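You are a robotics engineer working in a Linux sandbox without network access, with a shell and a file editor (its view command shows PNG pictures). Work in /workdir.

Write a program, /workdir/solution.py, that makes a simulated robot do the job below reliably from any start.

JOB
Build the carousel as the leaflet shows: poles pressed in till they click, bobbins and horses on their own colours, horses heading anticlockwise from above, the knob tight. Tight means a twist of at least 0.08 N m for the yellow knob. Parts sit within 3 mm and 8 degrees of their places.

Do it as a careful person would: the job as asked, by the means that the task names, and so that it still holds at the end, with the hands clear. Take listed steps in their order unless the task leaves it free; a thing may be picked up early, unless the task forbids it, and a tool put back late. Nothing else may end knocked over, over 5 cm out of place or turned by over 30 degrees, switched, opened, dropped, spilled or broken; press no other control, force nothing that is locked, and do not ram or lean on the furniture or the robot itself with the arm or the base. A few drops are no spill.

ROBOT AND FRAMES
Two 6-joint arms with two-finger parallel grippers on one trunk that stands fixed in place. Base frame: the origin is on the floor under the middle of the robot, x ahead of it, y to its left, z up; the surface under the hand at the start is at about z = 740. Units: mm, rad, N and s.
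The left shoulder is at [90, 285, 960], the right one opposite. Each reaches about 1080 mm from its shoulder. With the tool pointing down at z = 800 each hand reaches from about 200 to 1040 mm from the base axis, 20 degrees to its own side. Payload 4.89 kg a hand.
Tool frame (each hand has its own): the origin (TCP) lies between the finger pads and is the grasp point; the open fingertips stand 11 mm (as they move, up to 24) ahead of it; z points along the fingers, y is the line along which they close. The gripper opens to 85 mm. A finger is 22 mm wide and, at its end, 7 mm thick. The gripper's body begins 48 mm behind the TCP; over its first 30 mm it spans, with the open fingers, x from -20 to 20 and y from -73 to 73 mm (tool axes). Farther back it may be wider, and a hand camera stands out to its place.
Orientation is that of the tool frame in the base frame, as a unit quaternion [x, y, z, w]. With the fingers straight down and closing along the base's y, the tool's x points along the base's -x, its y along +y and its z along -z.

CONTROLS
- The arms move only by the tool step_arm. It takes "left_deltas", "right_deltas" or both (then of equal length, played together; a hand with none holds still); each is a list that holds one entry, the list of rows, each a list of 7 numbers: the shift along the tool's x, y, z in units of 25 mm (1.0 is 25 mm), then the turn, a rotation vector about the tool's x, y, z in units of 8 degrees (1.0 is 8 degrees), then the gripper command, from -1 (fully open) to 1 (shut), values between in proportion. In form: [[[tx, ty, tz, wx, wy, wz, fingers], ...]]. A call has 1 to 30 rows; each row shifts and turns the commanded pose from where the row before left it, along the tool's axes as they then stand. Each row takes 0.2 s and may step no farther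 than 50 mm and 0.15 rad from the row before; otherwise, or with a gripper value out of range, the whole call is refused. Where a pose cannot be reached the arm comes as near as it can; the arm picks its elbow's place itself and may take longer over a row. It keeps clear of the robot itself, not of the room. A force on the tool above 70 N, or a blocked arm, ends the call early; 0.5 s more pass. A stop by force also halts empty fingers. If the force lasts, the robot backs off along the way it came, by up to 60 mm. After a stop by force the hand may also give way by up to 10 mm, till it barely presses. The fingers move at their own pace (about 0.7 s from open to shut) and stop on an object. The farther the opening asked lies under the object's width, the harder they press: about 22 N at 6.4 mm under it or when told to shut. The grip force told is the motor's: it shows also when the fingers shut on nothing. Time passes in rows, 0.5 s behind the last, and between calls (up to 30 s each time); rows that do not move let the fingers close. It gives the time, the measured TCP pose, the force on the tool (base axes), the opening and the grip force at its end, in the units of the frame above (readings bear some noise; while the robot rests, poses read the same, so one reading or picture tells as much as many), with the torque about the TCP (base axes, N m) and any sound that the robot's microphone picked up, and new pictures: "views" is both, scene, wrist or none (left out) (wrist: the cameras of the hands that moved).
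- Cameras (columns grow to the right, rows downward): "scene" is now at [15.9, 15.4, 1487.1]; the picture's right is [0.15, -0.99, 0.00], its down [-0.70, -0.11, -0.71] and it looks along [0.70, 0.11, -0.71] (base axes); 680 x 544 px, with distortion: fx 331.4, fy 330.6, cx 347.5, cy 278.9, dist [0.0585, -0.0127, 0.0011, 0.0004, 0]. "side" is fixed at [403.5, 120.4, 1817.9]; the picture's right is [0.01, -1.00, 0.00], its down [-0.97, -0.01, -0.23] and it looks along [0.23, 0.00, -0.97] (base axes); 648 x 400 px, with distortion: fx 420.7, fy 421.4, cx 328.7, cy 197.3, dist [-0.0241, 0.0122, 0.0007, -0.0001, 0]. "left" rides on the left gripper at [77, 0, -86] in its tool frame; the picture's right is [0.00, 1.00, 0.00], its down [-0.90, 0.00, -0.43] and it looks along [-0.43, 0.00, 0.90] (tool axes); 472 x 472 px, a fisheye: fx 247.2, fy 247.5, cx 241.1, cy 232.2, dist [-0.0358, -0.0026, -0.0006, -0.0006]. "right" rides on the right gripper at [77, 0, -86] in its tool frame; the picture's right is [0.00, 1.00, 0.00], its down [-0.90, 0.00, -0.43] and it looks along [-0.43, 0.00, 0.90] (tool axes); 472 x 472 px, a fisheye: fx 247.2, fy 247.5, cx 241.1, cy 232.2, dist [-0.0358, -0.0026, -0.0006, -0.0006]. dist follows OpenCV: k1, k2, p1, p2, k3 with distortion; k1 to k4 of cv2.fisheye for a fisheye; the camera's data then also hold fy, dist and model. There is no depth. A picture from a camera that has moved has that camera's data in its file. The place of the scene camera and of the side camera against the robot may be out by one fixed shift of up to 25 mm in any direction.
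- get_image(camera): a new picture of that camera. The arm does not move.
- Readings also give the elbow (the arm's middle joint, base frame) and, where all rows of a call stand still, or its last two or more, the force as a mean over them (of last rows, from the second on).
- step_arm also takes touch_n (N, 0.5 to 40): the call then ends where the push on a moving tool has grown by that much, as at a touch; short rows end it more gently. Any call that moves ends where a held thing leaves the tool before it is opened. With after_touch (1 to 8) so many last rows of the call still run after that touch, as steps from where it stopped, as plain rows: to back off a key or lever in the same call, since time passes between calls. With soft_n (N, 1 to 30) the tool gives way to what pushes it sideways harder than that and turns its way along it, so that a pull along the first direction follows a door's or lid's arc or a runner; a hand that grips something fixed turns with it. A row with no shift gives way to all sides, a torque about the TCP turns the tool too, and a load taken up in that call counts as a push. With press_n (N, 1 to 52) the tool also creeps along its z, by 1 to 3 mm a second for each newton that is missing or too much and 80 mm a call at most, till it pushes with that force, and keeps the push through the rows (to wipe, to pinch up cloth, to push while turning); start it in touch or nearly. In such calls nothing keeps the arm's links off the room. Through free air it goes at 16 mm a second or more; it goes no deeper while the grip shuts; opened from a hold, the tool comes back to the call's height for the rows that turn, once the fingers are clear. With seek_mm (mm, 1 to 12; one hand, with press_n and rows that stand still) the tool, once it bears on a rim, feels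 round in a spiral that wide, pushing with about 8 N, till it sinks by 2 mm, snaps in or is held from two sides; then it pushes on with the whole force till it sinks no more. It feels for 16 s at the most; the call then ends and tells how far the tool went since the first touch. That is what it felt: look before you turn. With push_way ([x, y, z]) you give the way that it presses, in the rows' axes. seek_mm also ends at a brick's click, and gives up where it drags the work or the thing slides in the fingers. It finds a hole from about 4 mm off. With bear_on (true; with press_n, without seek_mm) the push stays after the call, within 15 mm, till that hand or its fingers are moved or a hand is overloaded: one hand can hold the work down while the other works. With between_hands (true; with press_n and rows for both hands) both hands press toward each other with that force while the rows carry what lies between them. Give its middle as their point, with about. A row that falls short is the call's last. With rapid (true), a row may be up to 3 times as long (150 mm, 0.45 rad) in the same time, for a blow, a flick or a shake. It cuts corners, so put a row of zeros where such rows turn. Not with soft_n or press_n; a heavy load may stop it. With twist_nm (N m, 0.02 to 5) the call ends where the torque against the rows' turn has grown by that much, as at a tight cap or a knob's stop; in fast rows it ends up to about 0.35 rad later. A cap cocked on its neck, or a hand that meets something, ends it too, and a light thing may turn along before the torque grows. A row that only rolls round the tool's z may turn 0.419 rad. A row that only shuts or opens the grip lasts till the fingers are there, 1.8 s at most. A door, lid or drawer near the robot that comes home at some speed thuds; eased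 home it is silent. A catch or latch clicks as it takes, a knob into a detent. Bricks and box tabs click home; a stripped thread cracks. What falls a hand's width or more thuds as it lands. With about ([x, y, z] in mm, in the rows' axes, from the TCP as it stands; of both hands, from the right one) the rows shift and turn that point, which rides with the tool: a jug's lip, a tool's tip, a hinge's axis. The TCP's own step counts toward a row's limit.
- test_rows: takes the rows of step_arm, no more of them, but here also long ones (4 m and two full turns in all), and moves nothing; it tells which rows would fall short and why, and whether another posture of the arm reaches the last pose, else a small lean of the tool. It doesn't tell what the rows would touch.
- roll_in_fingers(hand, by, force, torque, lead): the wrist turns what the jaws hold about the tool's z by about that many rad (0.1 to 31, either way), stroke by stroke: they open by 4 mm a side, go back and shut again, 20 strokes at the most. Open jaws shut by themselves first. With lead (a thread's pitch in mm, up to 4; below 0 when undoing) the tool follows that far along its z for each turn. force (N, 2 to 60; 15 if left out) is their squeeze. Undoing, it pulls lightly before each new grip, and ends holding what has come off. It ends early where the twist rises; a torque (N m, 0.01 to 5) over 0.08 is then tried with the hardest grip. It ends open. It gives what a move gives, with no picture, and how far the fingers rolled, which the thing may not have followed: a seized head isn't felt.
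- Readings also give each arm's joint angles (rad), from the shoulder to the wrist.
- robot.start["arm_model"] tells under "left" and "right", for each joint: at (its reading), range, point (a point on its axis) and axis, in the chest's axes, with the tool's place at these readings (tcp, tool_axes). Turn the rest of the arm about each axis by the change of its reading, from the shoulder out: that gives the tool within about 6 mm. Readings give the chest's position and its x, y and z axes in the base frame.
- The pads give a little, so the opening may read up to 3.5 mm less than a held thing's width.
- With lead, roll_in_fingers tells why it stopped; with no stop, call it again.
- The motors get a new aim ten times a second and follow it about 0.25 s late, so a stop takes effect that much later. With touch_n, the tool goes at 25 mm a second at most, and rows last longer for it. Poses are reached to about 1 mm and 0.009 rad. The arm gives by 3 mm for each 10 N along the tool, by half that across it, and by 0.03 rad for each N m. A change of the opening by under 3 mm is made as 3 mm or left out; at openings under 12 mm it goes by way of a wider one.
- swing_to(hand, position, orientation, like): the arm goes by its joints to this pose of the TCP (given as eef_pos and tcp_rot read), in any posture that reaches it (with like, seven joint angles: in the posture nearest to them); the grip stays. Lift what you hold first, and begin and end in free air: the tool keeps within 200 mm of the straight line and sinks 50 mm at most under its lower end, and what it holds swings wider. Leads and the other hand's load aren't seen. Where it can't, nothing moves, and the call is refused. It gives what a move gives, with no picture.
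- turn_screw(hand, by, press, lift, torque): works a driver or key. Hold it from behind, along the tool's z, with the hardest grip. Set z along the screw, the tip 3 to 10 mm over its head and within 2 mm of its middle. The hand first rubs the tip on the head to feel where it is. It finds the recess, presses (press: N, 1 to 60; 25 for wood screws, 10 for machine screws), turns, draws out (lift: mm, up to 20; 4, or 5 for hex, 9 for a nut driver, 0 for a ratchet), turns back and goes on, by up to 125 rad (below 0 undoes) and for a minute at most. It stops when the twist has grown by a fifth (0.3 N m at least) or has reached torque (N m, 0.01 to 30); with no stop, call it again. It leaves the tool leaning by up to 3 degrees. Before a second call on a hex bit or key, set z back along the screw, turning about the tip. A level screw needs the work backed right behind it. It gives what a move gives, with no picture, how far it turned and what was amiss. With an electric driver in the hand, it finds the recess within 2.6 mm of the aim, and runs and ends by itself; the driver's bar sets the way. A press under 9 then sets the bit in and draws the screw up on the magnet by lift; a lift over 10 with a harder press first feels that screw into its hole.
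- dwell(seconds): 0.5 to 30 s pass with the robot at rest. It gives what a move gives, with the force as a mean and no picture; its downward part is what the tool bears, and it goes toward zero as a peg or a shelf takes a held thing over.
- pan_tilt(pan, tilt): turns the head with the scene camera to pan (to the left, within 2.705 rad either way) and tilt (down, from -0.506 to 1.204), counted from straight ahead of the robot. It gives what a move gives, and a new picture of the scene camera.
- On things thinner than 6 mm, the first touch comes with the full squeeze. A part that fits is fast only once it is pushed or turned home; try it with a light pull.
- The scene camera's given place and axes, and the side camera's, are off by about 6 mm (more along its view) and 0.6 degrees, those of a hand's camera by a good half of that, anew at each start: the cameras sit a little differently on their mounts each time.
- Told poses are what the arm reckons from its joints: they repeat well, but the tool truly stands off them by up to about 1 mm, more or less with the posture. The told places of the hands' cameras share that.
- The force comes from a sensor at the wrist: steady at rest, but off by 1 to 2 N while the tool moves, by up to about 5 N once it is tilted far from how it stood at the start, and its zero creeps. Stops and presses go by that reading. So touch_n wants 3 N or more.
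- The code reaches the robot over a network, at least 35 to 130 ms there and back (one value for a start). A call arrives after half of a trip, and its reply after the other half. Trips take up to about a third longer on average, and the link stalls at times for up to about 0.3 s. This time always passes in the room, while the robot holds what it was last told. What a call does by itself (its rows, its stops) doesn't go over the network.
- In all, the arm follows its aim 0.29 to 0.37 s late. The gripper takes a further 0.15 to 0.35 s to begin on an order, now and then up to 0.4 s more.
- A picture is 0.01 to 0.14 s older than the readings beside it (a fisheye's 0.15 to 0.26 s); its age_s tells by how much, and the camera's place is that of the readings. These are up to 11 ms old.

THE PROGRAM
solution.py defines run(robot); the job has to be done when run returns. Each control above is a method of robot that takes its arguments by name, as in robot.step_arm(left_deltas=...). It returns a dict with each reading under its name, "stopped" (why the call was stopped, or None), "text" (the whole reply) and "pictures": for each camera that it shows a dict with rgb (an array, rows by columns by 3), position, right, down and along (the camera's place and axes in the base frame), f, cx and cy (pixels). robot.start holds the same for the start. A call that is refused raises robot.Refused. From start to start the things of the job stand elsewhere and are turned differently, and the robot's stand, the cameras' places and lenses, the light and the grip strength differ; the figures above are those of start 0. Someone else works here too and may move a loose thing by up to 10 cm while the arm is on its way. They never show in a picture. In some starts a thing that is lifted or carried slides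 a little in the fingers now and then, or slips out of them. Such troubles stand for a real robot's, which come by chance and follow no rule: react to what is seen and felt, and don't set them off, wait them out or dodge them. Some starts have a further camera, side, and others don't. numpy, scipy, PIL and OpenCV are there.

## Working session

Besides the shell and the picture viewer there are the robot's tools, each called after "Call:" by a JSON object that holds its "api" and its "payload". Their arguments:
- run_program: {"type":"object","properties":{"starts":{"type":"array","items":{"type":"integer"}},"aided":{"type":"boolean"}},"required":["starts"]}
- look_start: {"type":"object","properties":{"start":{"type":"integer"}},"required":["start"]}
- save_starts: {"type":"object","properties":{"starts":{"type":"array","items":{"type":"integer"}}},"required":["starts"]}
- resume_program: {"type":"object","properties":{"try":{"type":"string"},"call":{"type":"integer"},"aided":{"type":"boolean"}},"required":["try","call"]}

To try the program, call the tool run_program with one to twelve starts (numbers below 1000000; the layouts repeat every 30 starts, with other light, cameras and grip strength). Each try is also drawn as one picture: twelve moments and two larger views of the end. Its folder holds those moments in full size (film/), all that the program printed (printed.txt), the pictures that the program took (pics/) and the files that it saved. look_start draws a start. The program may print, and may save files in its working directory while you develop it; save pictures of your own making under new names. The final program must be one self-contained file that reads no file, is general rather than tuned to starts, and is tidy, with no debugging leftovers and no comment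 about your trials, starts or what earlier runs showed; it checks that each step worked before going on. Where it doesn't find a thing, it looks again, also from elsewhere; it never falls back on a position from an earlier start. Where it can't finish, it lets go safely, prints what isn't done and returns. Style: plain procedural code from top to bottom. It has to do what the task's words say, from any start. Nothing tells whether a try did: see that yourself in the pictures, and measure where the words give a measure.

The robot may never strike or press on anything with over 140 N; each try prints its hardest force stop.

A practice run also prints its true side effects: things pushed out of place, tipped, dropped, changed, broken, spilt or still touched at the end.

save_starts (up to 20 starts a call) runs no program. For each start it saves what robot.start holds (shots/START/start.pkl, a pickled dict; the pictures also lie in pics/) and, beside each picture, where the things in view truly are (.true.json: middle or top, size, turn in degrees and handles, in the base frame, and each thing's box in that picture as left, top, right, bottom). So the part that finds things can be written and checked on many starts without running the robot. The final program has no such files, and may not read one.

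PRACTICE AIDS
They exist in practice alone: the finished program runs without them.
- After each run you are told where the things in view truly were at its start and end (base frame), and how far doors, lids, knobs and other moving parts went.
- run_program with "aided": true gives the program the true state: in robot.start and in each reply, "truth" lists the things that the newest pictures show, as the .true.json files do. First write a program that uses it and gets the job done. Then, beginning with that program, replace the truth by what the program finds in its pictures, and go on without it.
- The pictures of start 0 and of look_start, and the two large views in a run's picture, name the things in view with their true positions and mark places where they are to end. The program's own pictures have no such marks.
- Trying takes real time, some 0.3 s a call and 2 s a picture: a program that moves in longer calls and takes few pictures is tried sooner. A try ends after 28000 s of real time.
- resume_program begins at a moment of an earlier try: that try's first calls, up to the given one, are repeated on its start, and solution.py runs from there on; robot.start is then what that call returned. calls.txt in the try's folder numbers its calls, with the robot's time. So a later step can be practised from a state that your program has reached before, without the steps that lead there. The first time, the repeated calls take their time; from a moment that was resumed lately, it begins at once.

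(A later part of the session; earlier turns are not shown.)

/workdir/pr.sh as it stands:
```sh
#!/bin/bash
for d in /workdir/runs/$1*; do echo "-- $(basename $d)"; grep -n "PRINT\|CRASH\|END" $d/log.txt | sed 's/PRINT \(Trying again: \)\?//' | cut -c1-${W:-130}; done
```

```bash
cd /workdir; W=110 ./pr.sh 023 | grep -v "END\|is built"; f=runs/023_start38/log.txt; s=$(grep -n "===== knob" $f | head -1| cut -d: -f1); sed -n "$((s)),$((s+60))p" $f | cut -c1-190 | awk '/fit knob held/{if(c++>3)next}1'
```

```text
-- 023_start38
874:the right arm was stopped: stopped in row 19 (right hand): the force on the tool passed its limit at 94 N 
921:the carousel does not stand as it did.
967:the carousel does not stand as it did.
1013:the right arm was stopped: stopped in row 13 (right hand): the force on the tool passed its limit at 90 N
1017:the right arm was stopped: stopped in row 8 (right hand): the force on the tool passed its limit at 92 N 
1021:the right arm was stopped: stopped in row 6 (right hand): the force on the tool passed its limit at 105 N
1025:the right arm was stopped: stopped in row 7 (right hand): the force on the tool passed its limit at 94 N 
1029:Giving up: the right arm was stopped: stopped in row 7 (right hand): the force on the tool passed its lim
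1032:Withdrawing: the right arm was stopped: stopped in row 7 (right hand): the force on the tool passed its l
1035:Withdrawing: the right arm was stopped: stopped in row 7 (right hand): the force on the tool passed its l
1038:Withdrawing: the right arm was stopped: stopped in row 7 (right hand): the force on the tool passed its l
-- 023_start41
691:the purple horse slipped out of the fingers.
811:the purple horse is not quite where it was.
-- 023_start46
73:the turntable slipped out of the fingers.
419:the orange bobbin slipped out of the fingers.
572:the red horse slipped out of the fingers.
-- 023_start50
613:the orange horse slid in the fingers.
829:the canopy slipped out of the fingers.
877:the canopy is nowhere to be seen.
922:the canopy is nowhere to be seen.
967:the canopy is nowhere to be seen.
1012:the canopy is nowhere to be seen.
1057:the canopy is nowhere to be seen.
1102:the canopy is nowhere to be seen.
1147:Giving up: the canopy is nowhere to be seen. Not done: canopy, knob.
-- 023_start53
666:the orange horse slid in the fingers.
894:the canopy slid in the fingers.
-- 023_start54
651:the purple horse slid in the fingers.
720:the purple horse slid in the fingers.
857:the canopy slipped out of the fingers.
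-- 023_start56
-- 023_start57
-- 023_start58
330:the pole slipped out of the fingers.
760:the green horse slid in the fingers.
826:the green horse slid in the fingers.
1042:the purple horse slid in the fingers.
-- 023_start59
===== knob call 714 real 1414
   grip knob (True,) None dt 1.1
   grip knob (False,) ('left', 'tilt 0', 'gap', 20, 'merit 14.9', 'roll -7') dt 0.8
#715 t1454 travel/move r 27  [ 381.  -680.8 1080.8] F [ 0.7 -0.2 -0.2] Mz 0.000 w 42.0 g 0.1 
#716 t1456 pick/set_fingers l 2  [ 380.4  679.6 1076.7] F [ 0.   0.7 -0.4] Mz 0.000 w 50.0 g 0.1 
#717 t1461 travel/move l 23  [780.6 381.4 829.1] F [-0.3  0.6 -0.5] Mz 0.010 w 50.0 g 0.0 
   fit knob loose 1 pics [719] share 1.00 moved [-0.5 -0.1  0. ] [ 0. -0.  0.] at [704.5 362.2 740. ] lean 0.0 
   fit knob loose 1 pics [719] share 1.00 moved [-0.5 -0.1  0. ] [ 0. -0.  0.] at [704.5 362.2 740. ] lean 0.0 
#720 t1465 travel/move l 9  [704.2 361.7 801.7] F [ 0.2  0.3 -0.6] Mz -0.010 w 50.0 g 0.1 
   fit knob loose 1 pics [719, 722] share 0.97 moved [-0.   0.1  0.3] [ 0.  -0.   0.8] at [704.5 362.3 740.3] lean 0.0 
#723 t1467 pick/settle l 3  [704.1 361.7 794.6] F [-0.4  0.5 -0.3] Mz -0.010 w 50.0 g 0.1 
#724 t1468 pick/settle l 2  [704.1 363.1 794.7] F [ 0.   0.4 -0.5] Mz -0.010 w 50.0 g 0.0 
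#725 t1471 pick/lower l 7 {'touch_n': 5} [704.8 362.9 770.4] F [-0.1  0.3 -0.5] Mz 0.010 w 50.0 g 0.0 
#726 t1472 pick/settle l 2  [704.6 361.6 770.4] F [-0.4  0.6 -0.5] Mz -0.010 w 50.0 g 0.1 
#727 t1473 pick/set_fingers l 2  [704.6 361.6 770.3] F [-0.4  0.5 -0.9] Mz 0.000 w 29.6 g 45.3 
#729 t1476 rise/move l 4  [704.7 361.8 786. ] F [-0.4  0.4 -0.8] Mz -0.010 w 29.6 g 44.5 
   grip knob (True,) ('right', 'tilt 0', 'gap', 20, 'merit 32.3', 'roll -5') dt 1.4
#730 t1481 travel/move l 16  [596.1 199.6 790.2] F [-0.1  0.8 -1. ] Mz -0.010 w 29.6 g 44.4 
   fit knob held 1 pics [732] share 1.00 moved [ 0.4 -0.3  0.1] [ 0.1 -0.5 -0. ] at [596.7 199.2 760.4] lean 0.5 
#733 t1484 set_down/settle l 3  [595.2 200.5 785.1] F [ 0.   0.4 -1.2] Mz 0.000 w 29.6 g 44.5 
#734 t1485 set_down/settle l 2  [595.3 199.7 784.1] F [-0.1  0.4 -0.4] Mz 0.000 w 29.6 g 45.2 
#735 t1490 set_down/lower l 30 {'touch_n': 3.5} [595.4 199.6 770.1] F [-0.6  0.5  0.2] Mz -0.010 w 29.6 g 44.5 stopped in row 21 (left hand) TOUCH
#737 t1492 release/set_fingers l 2  [595.4 199.6 770.1] F [ 0.   0.8 -0.3] Mz -0.020 w 38.4 g 0.1 
#738 t1494 rise/move l 4  [594.9 199.5 815. ] F [-0.2  0.2 -1. ] Mz -0.010 w 38.4 g 0.0 
   grip knob (True,) ('right', 'tilt 0', 'gap', 20, 'merit 32.3', 'roll -5') dt 1.3
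#739 t1500 travel/move l 24  [ 382.7  679.6 1081.5] F [ 0.1  0.7 -0.3] Mz 0.010 w 38.4 g 0.1 
#740 t1502 pick/set_fingers r 2  [ 381.4 -680.4 1080.7] F [ 0.2 -0.4 -0.2] Mz 0.000 w 50.0 g 0.2 
#741 t1509 travel/move r 30  [610.2 117.  828.8] F [-0.1 -0.3 -0.4] Mz 0.000 w 50.0 g 0.0 
#742 t1511 travel/move r 6  [650.2 254.  828.6] F [ 0.6 -0.6 -0.6] Mz 0.000 w 50.0 g 0.1 
   fit knob loose 1 pics [744] share 1.00 moved [-1.4 -0.  -0. ] [-0.  -0.  -0.7] at [594.6 200.  740. ] lean 0.0 
   fit knob loose 1 pics [744] share 1.00 moved [ 0.4 -1.  -0. ] [-0.   0.  -0.7] at [594.6 200.  740. ] lean 0.0 
#745 t1514 travel/move r 8  [594.8 199.7 801.5] F [ 0.5  0.1 -0.1] Mz 0.000 w 50.0 g 0.1 
   fit knob loose 1 pics [744, 747] share 1.00 moved [0.  0.  0.6] [-0.  -0.   0.4] at [594.7 200.  740.6] lean 0.0 
#748 t1517 pick/settle r 3  [594.8 199.7 795.2] F [ 0.5 -0.3  0. ] Mz 0.000 w 50.0 g 0.0 
#749 t1519 pick/lower r 7 {'touch_n': 5} [595.1 199.7 769.8] F [ 0.3 -0.3 -0.2] Mz 0.010 w 50.0 g 0.1 
#750 t1521 pick/set_fingers r 2  [595.  199.7 769.9] F [ 0.2 -0.5  0.1] Mz 0.010 w 30.0 g 44.3 
#752 t1523 rise/move r 4  [594.7 199.8 786.1] F [ 0.7 -0.9 -0.6] Mz -0.010 w 30.0 g 44.7 
   route 36 dt 1.5
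#753 t1530 travel/move r 30  [675.4 -48.6 964.3] F [ 0.2 -0.3 -0.6] Mz -0.010 w 30.0 g 44.7 
#754 t1532 travel/move r 6  [ 709.4  -75.4 1015.8] F [-0.1 -0.1 -0.7] Mz -0.010 w 30.0 g 45.2 
   fit knob held 1 pics [756] share 1.00 moved [-0.3  0.2  0.2] [ 0.  0. -0.] at [709.2 -74.9 986.6] lean 0.3 
   fit turntable mounted 19 pics [756] share 0.97 moved [0.  0.1 0.3] [-0. -0.  0.] at [785.1 -89.5 759.8] lean 0.0 
   fitF turntable mounted 19 pics [756] share 0.70 moved [-0.2 -0.1  0.5] [ 0. -0.  0.] at [784.9 -89.5 760.3] lean 0.0 
#757 t1536 travel/move r 8  [ 785.1  -89.6 1005.9] F [ 0.3 -0.6 -0.7] Mz 0.010 w 30.0 g 44.7 
   fit knob held 1 pics [759] share 1.00 moved [ 0.3 -0.  -0.1] [ 0.1  0.4 -0. ] at [784.8 -89.3 976.1] lean 0.6 
   fit turntable mounted 19 pics [756, 759] share 0.97 moved [0.1 0.1 0.4] [-0. -0. -0.] at [785.  -89.5 759.9] lean 0.0 
   fitF turntable mounted 19 pics [756, 759] share 0.58 moved [-0.1 -0.   0.5] [-0. -0.  0.] at [784.9 -89.5 760.4] lean 0.0 
#761 t1541 feel_down/lower r 3 {'touch_n': 5.0} [784.9 -89.4 999.8] F [ 0.4 -0.5 -0.7] Mz 0.000 w 30.0 g 45.1 
#762 t1542 feel_down/settle r 2  [785.  -89.6 999.1] F [ 0.5 -0.4 -0.5] Mz 0.010 w 30.0 g 44.7 
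#763 t1543 feel_down/settle r 2  [785.1 -89.6 999.1] F [ 0.2 -0.4 -0.5] Mz 0.000 w 30.0 g 45.2 
#764 t1546 feel_down/lower r 10 {'touch_n': 4} [784.6 -89.8 993.4] F [ 0.  -0.8 -0.5] Mz -0.010 w 30.0 g 45.2 stopped in row 10 (right hand) TOUCH
#766 t1547 mount/feel_down r 1  [784.2 -90.3 991.1] F [-1.5 -2.3 -1.2] Mz 0.010 w 30.0 g 45.0 
#769 t1556 mount/start_thread r 28 {'press_n': 4, 'twist_nm': 0.15} [784.6 -90.5 989.8] F [-1.2 -3.6  3.2] Mz 0.020 w 30.0 g 44.3 
#771 t1559 rise/move r 8  [784.7 -90.2 989.9] F [ 0.3 -2.7 -3.8] Mz 0.030 w 30.0 g 44.7 
#773 t1562 rise/move r 4  [ 785.5  -90.  1007.8] F [  0.6  -0.2 -11.4] Mz -0.020 w 30.0 g 44.7 
   grip knob (True,) ('right', 'tilt 0', 'gap', 20, 'merit 32.4', 'roll -3') dt 1.6
#774 t1568 travel/move r 27  [ 663.5 -146.7  989.7] F [ 4.4  0.7 -7.3] Mz -0.040 w 29.6 g 44.9 stops so far: 1, the hardest at 94 N | stopped in row 19 (right hand): the force on the tool pa
PRINT Trying again: the right arm was stopped: stopped in row 19 (right hand): the force on the tool passed its limit at 94 N (the readings are from after the stop); the commanded pose is no
===== knob call 775 real 1570
#776 t1576 travel/move r 30  [ 657.6 -105.   988.2] F [  0.    0.  -12.4] Mz 0.000 w 29.6 g 45.3 stops so far: 1, the hardest at 94 N
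#777 t1579 travel/move r 8  [ 709.1  -76.6 1013.9] F [  0.2  -0.4 -12.2] Mz -0.010 w 29.6 g 44.8 stops so far: 1, the hardest at 94 N
```

View /workdir/runs/023_start38/film.png

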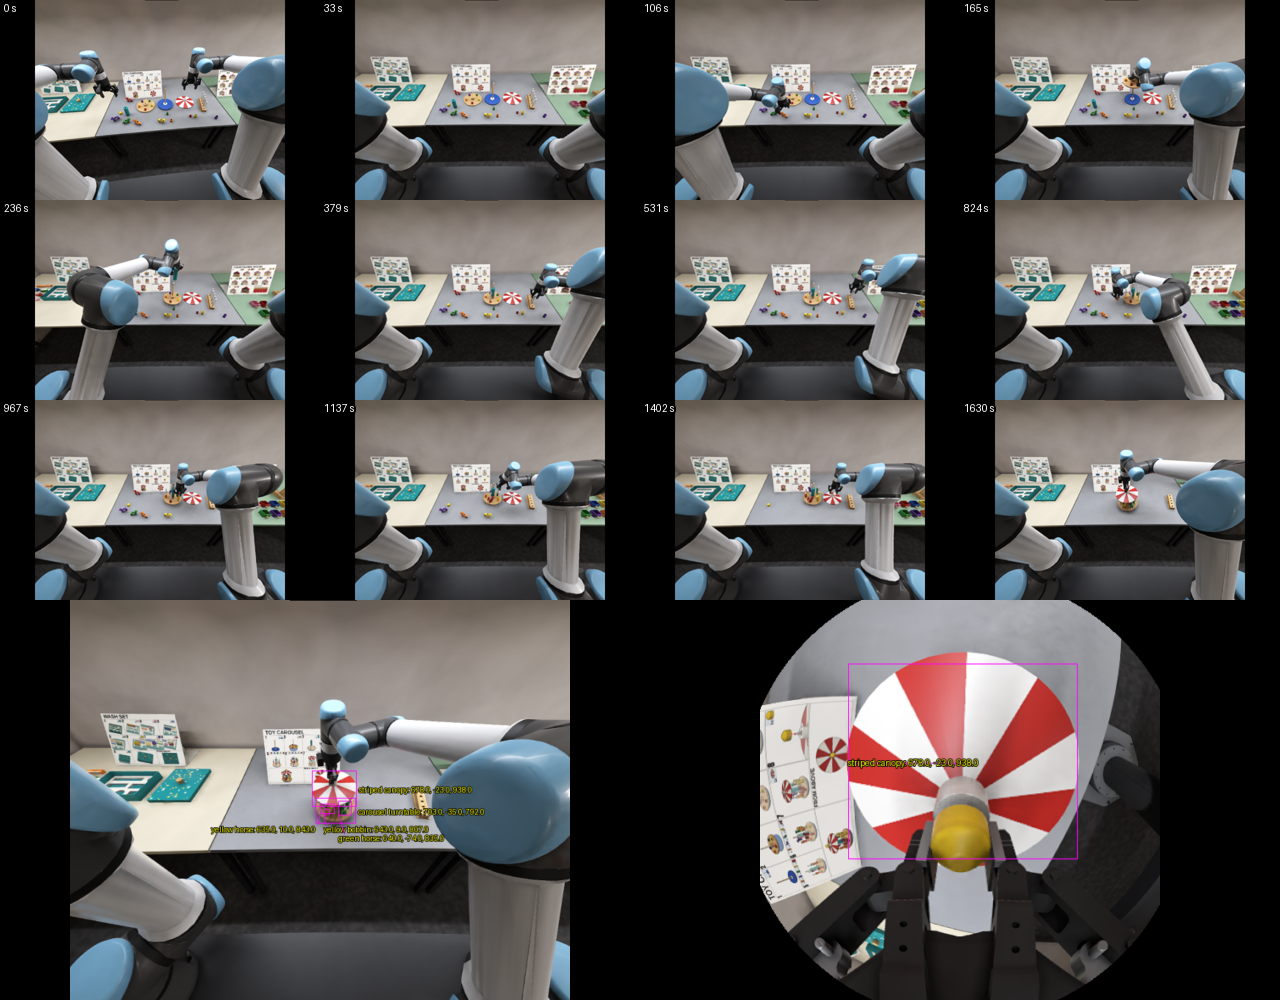

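```bash
cd /workdir && wc -l src/* && cat src/1_base.py src/3_motion.py
```

```text
  303 src/1_base.py
  443 src/2_vision.py
  274 src/3_motion.py
  678 src/4_skills.py
 1698 total
"""Builds the toy carousel: turntable, column, poles, bobbins, horses, canopy, knob.

Every thing on the table, and the hand itself, is modelled as a few convex solids. The same models
serve to find the things in pictures, to measure their places and to keep the arms clear of them.
Lengths are in mm; a pose is a 4 x 4 matrix in the base frame unless its name says otherwise.
"""
import functools
import itertools

import cv2
import numpy as np
from numpy.linalg import inv, norm
from scipy.ndimage import gaussian_filter1d
from scipy.spatial import ConvexHull
from scipy.spatial.transform import Rotation

TABLE = 740.0
SIDE = {"left": 1, "right": -1}
BOBBIN_HEIGHT = {"red": 20.0, "green": 25.5, "orange": 31.0, "purple": 36.5, "yellow": 42.0}
SOCKET_CIRCLE = 70.0
SOCKET_TOP = 26.0
POLE_LENGTH = 122.0
POLE_SEAT = 12.0
BELLY = 13.0
AXLE_TOP = 225.5
SEAT = {"turntable": 19.5, "column": 55.5, "canopy": 160.0, "knob": 212.0}     # heights on the axle
THREAD_PITCH = 1.25
KNOB_TWIST = 0.15
CAMERA, CAMERA_AXIS = (77, 0, -86), (-0.43, 0, 0.9)      # in the tool frame
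ORDER = ("turntable", "column", "pole", "bobbin", "horse", "canopy", "knob")
SMALL = ("column", "pole", "bobbin", "horse", "knob")

# Range of hue (degrees) and least saturation, in a picture balanced on the grey table.
HUES = {"red": (-20, 12, 0.28), "orange": (12, 35, 0.40), "wood": (24, 52, 0.22),
        "yellow": (40, 72, 0.33), "green": (92, 148, 0.22), "teal": (160, 194, 0.25),
        "blue": (205, 242, 0.28), "purple": (248, 300, 0.22)}
ALIKE = {"orange": ("wood",), "yellow": ("wood",), "wood": ("orange", "yellow")}

THINGS = []     # all that is known to stand on the table, sit on the carousel or lie in a hand
STATE = {}      # the robot, its last readings, what each hand was last told, the cameras' corrections


class Setback(Exception):
    """A step did not work; the text says what was seen or felt."""


# ---------------------------------------------------------------- poses

def shift(x, y, z):
    pose = np.eye(4)
    pose[:3, 3] = x, y, z
    return pose


def turn(x, y, z):
    """A turn by a rotation vector in degrees."""
    pose = np.eye(4)
    pose[:3, :3] = cv2.Rodrigues(np.radians([x, y, z]))[0]
    return pose


def twist(six):
    return shift(*six[:3]) @ turn(*six[3:])


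def apply(pose, points):
    return np.asarray(points, float) @ pose[:3, :3].T + pose[:3, 3]


def raised(pose, height):
    return shift(0, 0, height) @ pose


def turn_vector(pose):
    return np.degrees(Rotation.from_matrix(pose[:3, :3]).as_rotvec())


def heading(pose):
    return np.degrees(np.arctan2(pose[1, 0], pose[0, 0]))


def lean(pose):
    return np.degrees(np.arccos(np.clip(pose[2, 2], -1, 1)))


def upright(pose):
    return shift(*pose[:3, 3]) @ turn(0, 0, heading(pose))


def apart(a, b):
    """The level distance between two poses."""
    return norm(a[:2, 3] - b[:2, 3])


def wrap(degrees):
    return (degrees + 180) % 360 - 180


# ---------------------------------------------------------------- models

def solid(colour, corners, spacing=2.5):
    """A convex piece. Each edge sample holds its place, its direction and its two faces' normals."""
    corners = np.array(corners, float)
    hull = ConvexHull(corners)
    normals = hull.equations[:, :3]
    edges = []
    for face, others in enumerate(hull.neighbors):
        for k, other in enumerate(others):
            if face < other and normals[face] @ normals[other] < 0.99995:
                a, b = corners[np.delete(hull.simplices[face], k)]
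                count = max(1, round(norm(b - a) / spacing))
                edges += [[a + (b - a) * (i + 0.5) / count, (b - a) / norm(b - a), normals[face], normals[other]]
                          for i in range(count)]
    faces = corners[hull.simplices]
    areas = norm(np.cross(faces[:, 1] - faces[:, 0], faces[:, 2] - faces[:, 0]), axis=1) / 2
    chance = np.random.default_rng(0)
    drawn = faces[chance.choice(len(faces), int(areas.sum() / spacing ** 2 / 5), p=areas / areas.sum())]
    skin = np.einsum("nk,nkj->nj", chance.dirichlet([1, 1, 1], len(drawn)), drawn)
    centre = corners.mean(0)
    return {"colour": colour, "corners": corners, "planes": np.unique(hull.equations.round(5), axis=0),
            "edges": np.array(edges), "skin": skin, "centre": centre,
            "radius": norm(corners - centre, axis=1).max()}


def circle(radius, z, x=0.0, y=0.0, count=24):
    angles = np.arange(count) * 2 * np.pi / count
    return np.c_[x + radius * np.cos(angles), y + radius * np.sin(angles), np.full(count, z)]


def turned(colour, profile, x=0.0, y=0.0, spacing=2.5):
    """A round solid from (radius, height) pairs."""
    count = 72 if profile[0][0] > 50 else 24
    return solid(colour, np.vstack([circle(r, z, x, y, count) for r, z in profile]), spacing)


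def slab(colour, outline, thickness, spacing=2.5):
    """A flat solid from an outline of (x, z) pairs."""
    return solid(colour, [(x, s * thickness / 2, z) for x, z in outline for s in (-1, 1)], spacing)


def hole(radius, z, x=0.0, y=0.0, facing=1):
    """Edge samples for the rim of a hole."""
    inward = -circle(1, 0)
    up = np.array([0, 0, facing])
    return np.stack([circle(radius, z, x, y), np.cross(inward, up), up + 0.01 * inward, 0.01 * inward - up], 1)


def outside(piece, points):
    """How far points lie outside a solid (never more than the true distance)."""
    return (points @ piece["planes"][:, :3].T + piece["planes"][:, 3]).max(-1)


def shape(solids, holes=()):
    edges = list(holes)
    for piece in solids:
        keep = np.ones(len(piece["edges"]), bool)
        for other in solids:
            if other is not piece and other["colour"] == piece["colour"]:
                keep &= outside(other, piece["edges"][:, 0]) > 0.1
        edges.append(piece["edges"][keep])
    cloud = np.vstack([part for s in solids for part in (s["corners"], s["edges"][:, 0], s["skin"])])
    cloud = cloud[np.unique((cloud / 4).round(), axis=0, return_index=True)[1]]
    return {"solids": solids, "edges": np.vstack(edges), "cloud": cloud,
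            "corners": np.vstack([s["corners"] for s in solids]), "middle": (cloud.min(0) + cloud.max(0)) / 2}


def socket_place(index):
    return turn(0, 0, 72 * index) @ shift(SOCKET_CIRCLE, 0, 0)


def turntable_shape(colours=()):
    solids = [turned("wood", [(97.8, 0), (97.8, 12)]), turned("wood", [(18.8, 12), (18.8, 36)])]
    holes = [hole(6.5, 36)]
    for index, colour in enumerate(colours):
        x, y = socket_place(index)[:2, 3]
        solids.append(turned(colour, [(13, 12), (13, SOCKET_TOP)], x, y))
        holes.append(hole(6.7, SOCKET_TOP, x, y))
    return shape(solids, holes)


def tube_shape(colour, radius, height):
    profile = [(radius - 0.9, 0), (radius, 0.9), (radius, height - 0.7), (radius - 0.7, height)]
    return shape([turned(colour, profile)], [hole(6.6, height), hole(6.6, 0, facing=-1)])


def horse_shape(colour):
    """The bore is the z axis and the horse heads along x."""
    return shape([slab(colour, [(-26, 14), (25.5, 14), (26.5, 22), (25, 36), (-20, 36), (-26, 31)], 19.5),
                  slab(colour, [(14.5, 14), (16, 0), (24, 0), (25.5, 14)], 19.5),
                  slab(colour, [(-14.5, 14), (-18, 0), (-26.5, 0), (-26, 14)], 19.5),
                  slab(colour, [(12.5, 36), (16, 50.5), (19, 55.5), (22, 57), (27.5, 45.5), (26, 36)], 16.4),
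                  slab(colour, [(22, 53.5), (26, 55), (38.5, 45.5), (36, 40.5), (26, 44)], 16.4),
                  slab("white", [(-26, 33), (-31.5, 30), (-33.5, 14), (-26, 21)], 5.5)], [hole(6.8, 36)])


def canopy_shape():
    solids = [turned("white", [(17, 29), (17, 52)])]
    rings = [circle(r, z, count=72) for r, z in ((97.9, 0), (97.9, 7), (16, 30))]
    for stripe in range(12):
        sector = np.arange(6 * stripe, 6 * stripe + 7) % 72
        corners = np.vstack([ring[sector] for ring in rings] + [[0, 0, 0], [0, 0, 30]])
        solids.append(solid("white" if stripe % 2 else "red", corners, 4))
    return shape(solids, [hole(6.4, 52)])


def new_thing(kind, colour, model):
    """A thing's state is "unseen", "loose", "held" or "mounted"; it is "fast" once it is known to sit right."""
    name = f"{colour} {kind}" if kind in ("bobbin", "horse") else kind
    thing = {"kind": kind, "colour": colour, "name": name, "shape": model, "pose": np.eye(4),
             "state": "unseen", "fast": False}
    THINGS.append(thing)
    return thing


def list_things():
    """Large things come first, so that they are known when the small ones are looked for."""
    THINGS.clear()
    new_thing("foot", "blue", shape([turned("blue", [(85, 0), (85, 15.5), (82.5, 18)]),
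                                     turned("white", [(22, 18), (22, 20)]),
                                     turned("wood", [(6, 20), (6, 211), (4.5, 213.5)]),
                                     turned("steel", [(3.8, 213.5), (3.8, AXLE_TOP)])]))
    new_thing("canopy", "red", canopy_shape())
    new_thing("turntable", "wood", turntable_shape())
    new_thing("leaflet", "paper", shape([slab("paper", [(0, 0), (150, 261), (152, 260), (2, 0)], 426, 8),
                                         slab("white", [(2, 0), (152, 260), (200, 0)], 426, 30)]))
    new_thing("rack", "wood", shape([slab("wood", [(-95, 0), (95, 0), (95, 4), (-95, 4)], 60),
                                     slab("wood", [(-95, 4), (95, 4), (95, 30), (-95, 30)], 40)]))
    new_thing("column", "teal", tube_shape("teal", 18, 104))
    for colour in BOBBIN_HEIGHT:
        new_thing("horse", colour, horse_shape(colour))
    new_thing("knob", "yellow", shape([turned("yellow", [(14.9, 0), (14.9, 18), (5.8, 28)])],
                                      [hole(4.3, 0, facing=-1)]))
    for colour, height in BOBBIN_HEIGHT.items():
        new_thing("bobbin", colour, tube_shape(colour, 11, height))
    for slot in range(5):
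        profile = [(4.8, 0), (5.9, 1.2), (5.9, POLE_LENGTH - 1.2), (4.8, POLE_LENGTH)]
        pole = new_thing("pole", "white", shape([turned("white", profile, spacing=6)]))
        pole.update(slot=slot, socket=slot, pose=shift(38 * (slot - 2), 0, 4))
    for pose in STATE["neighbours"]:        # room for the leaflets on the tables to either side
        room = shape([slab("paper", [(0, 0), (150, 275), (400, 275), (400, 0)], 500, 10)])
        new_thing("neighbour", "paper", room).update(state="loose", pose=pose)


def the(name):
    return next(thing for thing in THINGS if thing["name"] == name)


def standing(but=()):
    """The things whose places are known and that no hand holds."""
    return [t for t in THINGS if t["state"] in ("loose", "mounted") and not any(t is b for b in but)]


def middle(thing):
    return apply(thing["pose"], thing["shape"]["middle"])


def upended(thing):
    """The pose of a round thing with its two ends exchanged."""
    return thing["pose"] @ shift(0, 0, thing["shape"]["corners"][:, 2].max()) @ turn(180, 0, 0)


def carousel():
    """The foot and all on it; the turntable comes first once it hides the foot."""
    return sorted([the("foot")] + [t for t in THINGS if t["state"] == "mounted"], key=lambda t: t["kind"] != "turntable")


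def company(thing):
    """The thing that shows best where this one is, followed by all that moves together with it."""
    if thing["kind"] == "rack" or "slot" in thing:
        return [the("rack")] + [t for t in THINGS if "slot" in t]
    return carousel() if thing["kind"] == "foot" or thing["state"] == "mounted" else [thing]


def carry_along(things, pose):
    """Gives the first thing a new pose and moves the others with it."""
    change = pose @ inv(things[0]["pose"])
    for thing in things:
        thing["pose"] = change @ thing["pose"]


def fingertip(opening):
    """How far the fingertips stand ahead of the TCP."""
    return np.sqrt(57.15 ** 2 - (opening / 2 - 4.9) ** 2) - 32.7


@functools.lru_cache(None)
def hand_shape(opening):
    """The gripper with its camera, in the tool frame."""
    pad, tip = opening / 2, fingertip(opening)
    knuckle_y, knuckle_z = np.interp(opening, [0, 42, 85], [54.5, 59, 62]), np.interp(opening, [0, 85], [-60, -84])
    finger = [(11, [(pad, tip), (pad + 7, tip), (pad + 14.5, tip - 7), (pad + 14.5, tip - 40), (pad, tip - 40)]),
              (13.5, [(pad + 1, tip - 38), (pad + 14, tip - 38), (pad + 28, tip - 44), (pad + 31, tip - 50),
                      (knuckle_y + 6, knuckle_z + 2), (knuckle_y + 5, knuckle_z - 5), (35, -92)]),
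              (19.5, [(pad + 1, tip - 39), (pad + 14, tip - 40), (pad + 14, tip - 48), (19, -88), (7, -84)])]
    solids = [solid("black", [(x, side * y, z) for y, z in outline for x in (-half, half)], 6)
              for half, outline in finger for side in (-1, 1)]
    palm = [(15, 27, -48), (20, 42, -78), (30, 38, -100)]
    solids.append(solid("black", [(a * x, b * y, z) for x, y, z in palm for a in (-1, 1) for b in (-1, 1)], 6))
    solids.append(solid("black", np.vstack([circle(39.5, z, count=12) for z in (-98, -200)]), 20))
    solids.append(slab("black", [(-56, -82), (-20, -82), (-20, -122), (-56, -122)], 36, 20))
    camera = [slab("black", [(63, -93), (89, -82), (101, -105), (76, -117)], 28, 20),
              slab("black", [(35, -112), (70, -100), (76, -114), (35, -130)], 20, 20)]
    return {"solids": solids, "camera": camera}


# ---------------------------------------------------------------- reach and clearance

def pointing(angle, tilt=0):
    """The tool pointing down, turned about the vertical, and tilted so that its camera sinks."""
    return turn(0, 0, angle) @ turn(0, 180 - tilt, 0)


def posture(hand, tool):
    """The arm's links and wrist roll for a tool pose, elbow up; None where that is out of reach."""
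    side, axis = SIDE[hand], tool[:3, 2]
    base = np.array([60.0, 420.0 * side, 960.0])
    wrist = tool[:3, 3] - 242 * axis
    x, y = (wrist - base)[:2]
    if np.hypot(x, y) < 230 or side * tool[1, 3] < -380:
        return None
    swing = np.arctan2(y, x) + side * np.arcsin(134 / np.hypot(x, y))
    ahead, left = np.array([np.cos(swing), np.sin(swing), 0]), np.array([-np.sin(swing), np.cos(swing), 0])
    if abs(axis @ left) > 0.9 or abs(swing) > 1.6:
        return None
    link = np.cross(axis, left)
    link /= norm(link)
    bend = wrist - 100 * link
    out, up = (bend - base) @ ahead, bend[2] - base[2]
    stretch = np.hypot(out, up)
    if not 200 < stretch < 816:
        return None
    elbow_angle = np.arccos((stretch ** 2 - 425 ** 2 - 392 ** 2) / (2 * 425 * 392))
    shoulder = np.arctan2(out, up) - np.arctan2(392 * np.sin(elbow_angle), 425 + 392 * np.cos(elbow_angle))
    roll = np.degrees(np.arctan2(link @ tool[:3, 1], -link @ tool[:3, 0]))
    elbow = base + 425 * (np.sin(shoulder) * ahead + [0, 0, np.cos(shoulder)])
    return {"roll": roll, "stretch": stretch, "spare": min(174 - abs(roll), 812 - stretch),
            "links": [(wrist + 45 * axis, wrist - 30 * axis), (wrist, bend - 30 * link),
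                      (bend, bend + 157 * side * left), (bend + 127 * side * left, elbow)]}


def obstacles(things):
    return np.vstack([apply(thing["pose"], thing["shape"]["cloud"]) for thing in things] + [np.zeros((0, 3))])


def distance_to(solids, points, limit):
    """The least distance from points to solids, or the limit if that is less."""
    for piece in solids:
        near = points[((points - piece["centre"]) ** 2).sum(1) < (piece["radius"] + max(limit, 0)) ** 2]
        if len(near):
            limit = min(limit, outside(piece, near).min())
    return limit


def clearance(hand, tool, opening, cloud, load=None, limit=15.0):
    """The room between arm, hand and load on one side and the table and a cloud of points on the other.
    load is a thing's shape and the tool's pose in its frame. The ends of the arm's reach count as walls."""
    arm = posture(hand, tool)
    if arm is None:
        return -99.0
    limit = min(limit, arm["spare"], min(b[2] for _, b in arm["links"]) - 60 - TABLE)
    model = hand_shape(round(opening))
    bodies = [(model["solids"] + model["camera"], tool)]
    if load:
        bodies.append((load[0]["solids"], tool @ inv(load[1])))
    for solids, pose in bodies:
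        corners = apply(pose, np.vstack([piece["corners"] for piece in solids]))
        low, high = corners.min(0), corners.max(0)
        near = cloud[cloud[:, 2] > low[2] - 15]
        near = near[((near > low - 15) & (near < high + 15)).all(1)]
        limit = distance_to(solids, apply(inv(pose), near), min(limit, low[2] - TABLE))
    for a, b in arm["links"]:
        near = cloud[cloud[:, 2] > min(a[2], b[2]) - 70] - a
        if len(near):
            along = np.clip(near @ (b - a) / ((b - a) @ (b - a)), 0, 1)
            limit = min(limit, norm(near - along[:, None] * (b - a), axis=1).min() - 55)
    return limit


def between(hand, start, goal, stride, degrees=8):
    """Poses on the straight way to a goal, rolling the way that the wrist's range allows."""
    axis = np.cross(start[:3, 2], goal[:3, 2])
    tilt = axis / (norm(axis) + 1e-12) * np.degrees(np.arctan2(norm(axis), start[:3, 2] @ goal[:3, 2]))
    roll = heading(inv(turn(*tilt) @ start) @ goal)
    first, last = posture(hand, start), posture(hand, goal)
    if first and last:
        roll += 360 * round((last["roll"] - first["roll"] - roll) / 360)
    way = goal[:3, 3] - start[:3, 3]
    count = int(np.ceil(max(norm(way) / stride, np.hypot(roll, norm(tilt)) / degrees, 1)))
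    attitude = shift(*-start[:3, 3]) @ start
    return [shift(*start[:3, 3] + way * s) @ turn(*tilt * s) @ attitude @ turn(0, 0, roll * s)
            for s in np.arange(1, count + 1) / count]


def tracks(hand, start, goal, stride):
    """Ways to a goal as seen from above, the best first: for an empty hand the shortest, for a loaded one
    those over bare table, where a fall does least harm."""
    straight = between(hand, start, goal, 5)
    stops = [start, straight[len(straight) // 3], straight[2 * len(straight) // 3], goal]
    offsets = np.zeros((500, 4, 2))
    offsets[:, 1:3] = np.random.default_rng(0).normal(size=(500, 2, 2)) * np.linspace(0, 180, 500)[:, None, None]
    corners = offsets + [stop[:2, 3] for stop in stops]
    legs, risk = np.diff(corners, axis=1), 0
    if held_by(hand):
        safety = np.clip(elbow_room(held_by(hand)) / (20 + held_by(hand)["shape"]["middle"][2]), 0, 1)
        spots = corners[:, :3, None] + legs[:, :, None] * np.linspace(0, 1, 25)[:, None]
        risk = 1 - sample(safety, grid_cells(spots).reshape(-1, 25, 2)).mean(1).reshape(-1, 3)
    order = (norm(legs, axis=2) * (1 + 5 * risk)).sum(1).argsort()
    for index in [*order[:2], 0, *order[10::25]]:
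        poses = [shift(*offset, 0) @ stop for offset, stop in zip(offsets[index], stops)] if index else [start, goal]
        yield [start] + [pose for a, b in zip(poses, poses[1:]) for pose in between(hand, a, b, stride)]


def route(hand, goal):
    """The poses of a free way to a goal, or None. Going far, an empty hand passes over everything if it
    can, and a load is carried as low as the things on the way allow."""
    start, opening, load = tool_pose(hand), reading(hand, "width"), load_of(hand)
    cloud = obstacles(standing())
    gently = bool(load) and held_by(hand)["kind"] == "pole"     # a pole that falls with any speed rolls far

    def room(pose):
        return clearance(hand, raised(pose, 6 * gently), opening, cloud, load)

    def free(pose):
        return room(pose) > min(13, *(at_end - 1.5 + 0.25 * apart(pose, end) for at_end, end in ends))

    def lowest(pose, height):
        while height < 1200 and not free(raised(pose, height - pose[2, 3])):
            height += 6 if gently else 15
        return height

    ends = [(max(room(end), -20), end) for end in (start, goal)]
    if ends[1][0] < 0:
        return None
    level, far = min(start[2, 3], goal[2, 3]), apart(start, goal) > 150
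    stride, cruise = 6 if gently else 15, level
    if far and load:
        cruise = min(level, start[2, 3] - obstacles([held_by(hand)])[:, 2].min() + TABLE + 14 - 6 * gently)
    elif far:
        stride, cruise = 30, max(level, TABLE + AXLE_TOP + 45)
    for track in tracks(hand, start, goal, stride):
        for floor in dict.fromkeys((cruise, level)):
            floors = [min(floor, *(end[2, 3] + 2 * apart(pose, end) for _, end in ends)) for pose in track[1:-1]]
            heights = np.array([start[2, 3], *map(lowest, track[1:-1], floors), goal[2, 3]])
            if floor >= level:
                heights = np.minimum(np.maximum.accumulate(heights), np.maximum.accumulate(heights[::-1])[::-1])
            steps_apart = np.maximum(abs(np.subtract.outer(range(len(track)), range(len(track)))) - 1, 0)
            way = [start]
            for pose, height in zip(track + [goal], np.r_[(heights - 32 * steps_apart).max(1), goal[2, 3]]):
                way += between(hand, way[-1], raised(pose, height - pose[2, 3]), stride + 15, 8.3)
            if all(map(free, way[2:])):
                return way[1:]
    return None


# ---------------------------------------------------------------- moving and looking

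def reading(hand, name):
    return STATE["readings"][f"{hand}_{name}"]


def tool_pose(hand):
    pose = shift(*reading(hand, "eef_pos"))
    pose[:3, :3] = Rotation.from_quat(reading(hand, "tcp_rot")).as_matrix()
    return pose


def held_by(hand):
    return next((thing for thing in THINGS if thing["state"] == "held" and thing["hand"] == hand), None)


def load_of(hand):
    thing = held_by(hand)
    return thing and (thing["shape"], thing["hold"])


def command(control, **arguments):
    """Runs one of the robot's controls and keeps the readings and the held things' poses up to date."""
    robot = STATE["robot"]
    try:
        STATE["readings"] = getattr(robot, control)(**arguments)
    except robot.Refused as refusal:
        raise Setback(f"the robot refused a move: {refusal}") from refusal
    for thing in filter(None, map(held_by, SIDE)):
        thing["pose"] = tool_pose(thing["hand"]) @ inv(thing["hold"])
    return STATE["readings"]


def check_grip(hand):
    thing = held_by(hand)
    if thing and reading(hand, "width") < thing["width"] - 4:
        thing["state"] = "unseen"
        raise Setback(f"the {thing['name']} slipped out of the fingers")


def play(hand, poses, **options):
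    """Takes the tool through poses, one to a row. Returns why it was stopped, or None."""
    fingers = float(np.clip(1 - STATE["opening"][hand] / 42.5, -1, 1))
    steps = [inv(a) @ b for a, b in zip([tool_pose(hand)] + poses, poses)]
    rows = [[*map(float, step[:3, 3] / 25), *map(float, turn_vector(step) / 8), fingers] for step in steps]
    for first in range(0, len(rows), 30):
        stopped = command("step_arm", **{f"{hand}_deltas": [rows[first:first + 30]]}, **options)["stopped"]
        if stopped and held_by(hand):
            feel(hand)
        check_grip(hand)
        if stopped:
            return stopped
    return None


def move(hand, poses):
    """Goes through free air."""
    stopped = play(hand, poses)
    if stopped:
        raise Setback(f"the {hand} arm was stopped: {stopped}")
    if norm((tool_pose(hand) - poses[-1])[:3, 3]) > 15:
        raise Setback(f"the {hand} arm fell short of its aim")


def travel(hand, goal):
    way = route(hand, goal)
    if way is None:
        raise Setback(f"the {hand} arm has no free way")
    move(hand, way)


def rise(hand, height, stride=12):
    move(hand, between(hand, tool_pose(hand), raised(tool_pose(hand), height), stride))


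def settle(hand, goal, point=(0, 0, 0), within=0.45):
    """Corrects the last millimetre, till a point given in the tool frame stands where the goal has it."""
    for attempt in range(4):
        now = tool_pose(hand)
        error = apply(goal, point) - apply(now, point)
        skewed = attempt < 2 and norm(turn_vector(inv(now) @ goal)) > 0.45
        if not skewed and norm(error * [1, 1, 0.4]) < within:
            return
        aim = goal if skewed else shift(*error) @ now
        play(hand, between(hand, now, aim, 5, 2) + [aim])


def lower(hand, depth, stride, touch=5.0):
    """Goes straight down and stops at a touch. Returns whether it got there without one."""
    now = tool_pose(hand)
    return not play(hand, between(hand, now, raised(now, -depth), stride, 8), touch_n=touch)


def set_fingers(hand, opening):
    if opening != STATE["opening"][hand]:
        STATE["opening"][hand] = opening
        play(hand, [tool_pose(hand)] * 2)


def feel(hand):
    """The force on the tool once it is at rest."""
    command("dwell", seconds=0.5)
    check_grip(hand)
    return np.array(reading(hand, "ft_force"))


def take_picture(hand):
    feel(hand)
    blockers = [{"shape": hand_shape(round(reading(hand, "width"))), "pose": tool_pose(hand)}]
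    if held_by(hand):
        blockers.append(dict(held_by(hand)))
    return prepare(hand, STATE["robot"].get_image(camera=hand)["pictures"][hand], blockers)


def park(hand):
    goal = shift(380, 680 * SIDE[hand], 1080) @ pointing(0)
    if norm((tool_pose(hand) - goal)[:3, 3]) > 20:
        travel(hand, goal)


def take_over(hand):
    """Clears the table for one arm by parking the other."""
    park(next(other for other in SIDE if other != hand))
```

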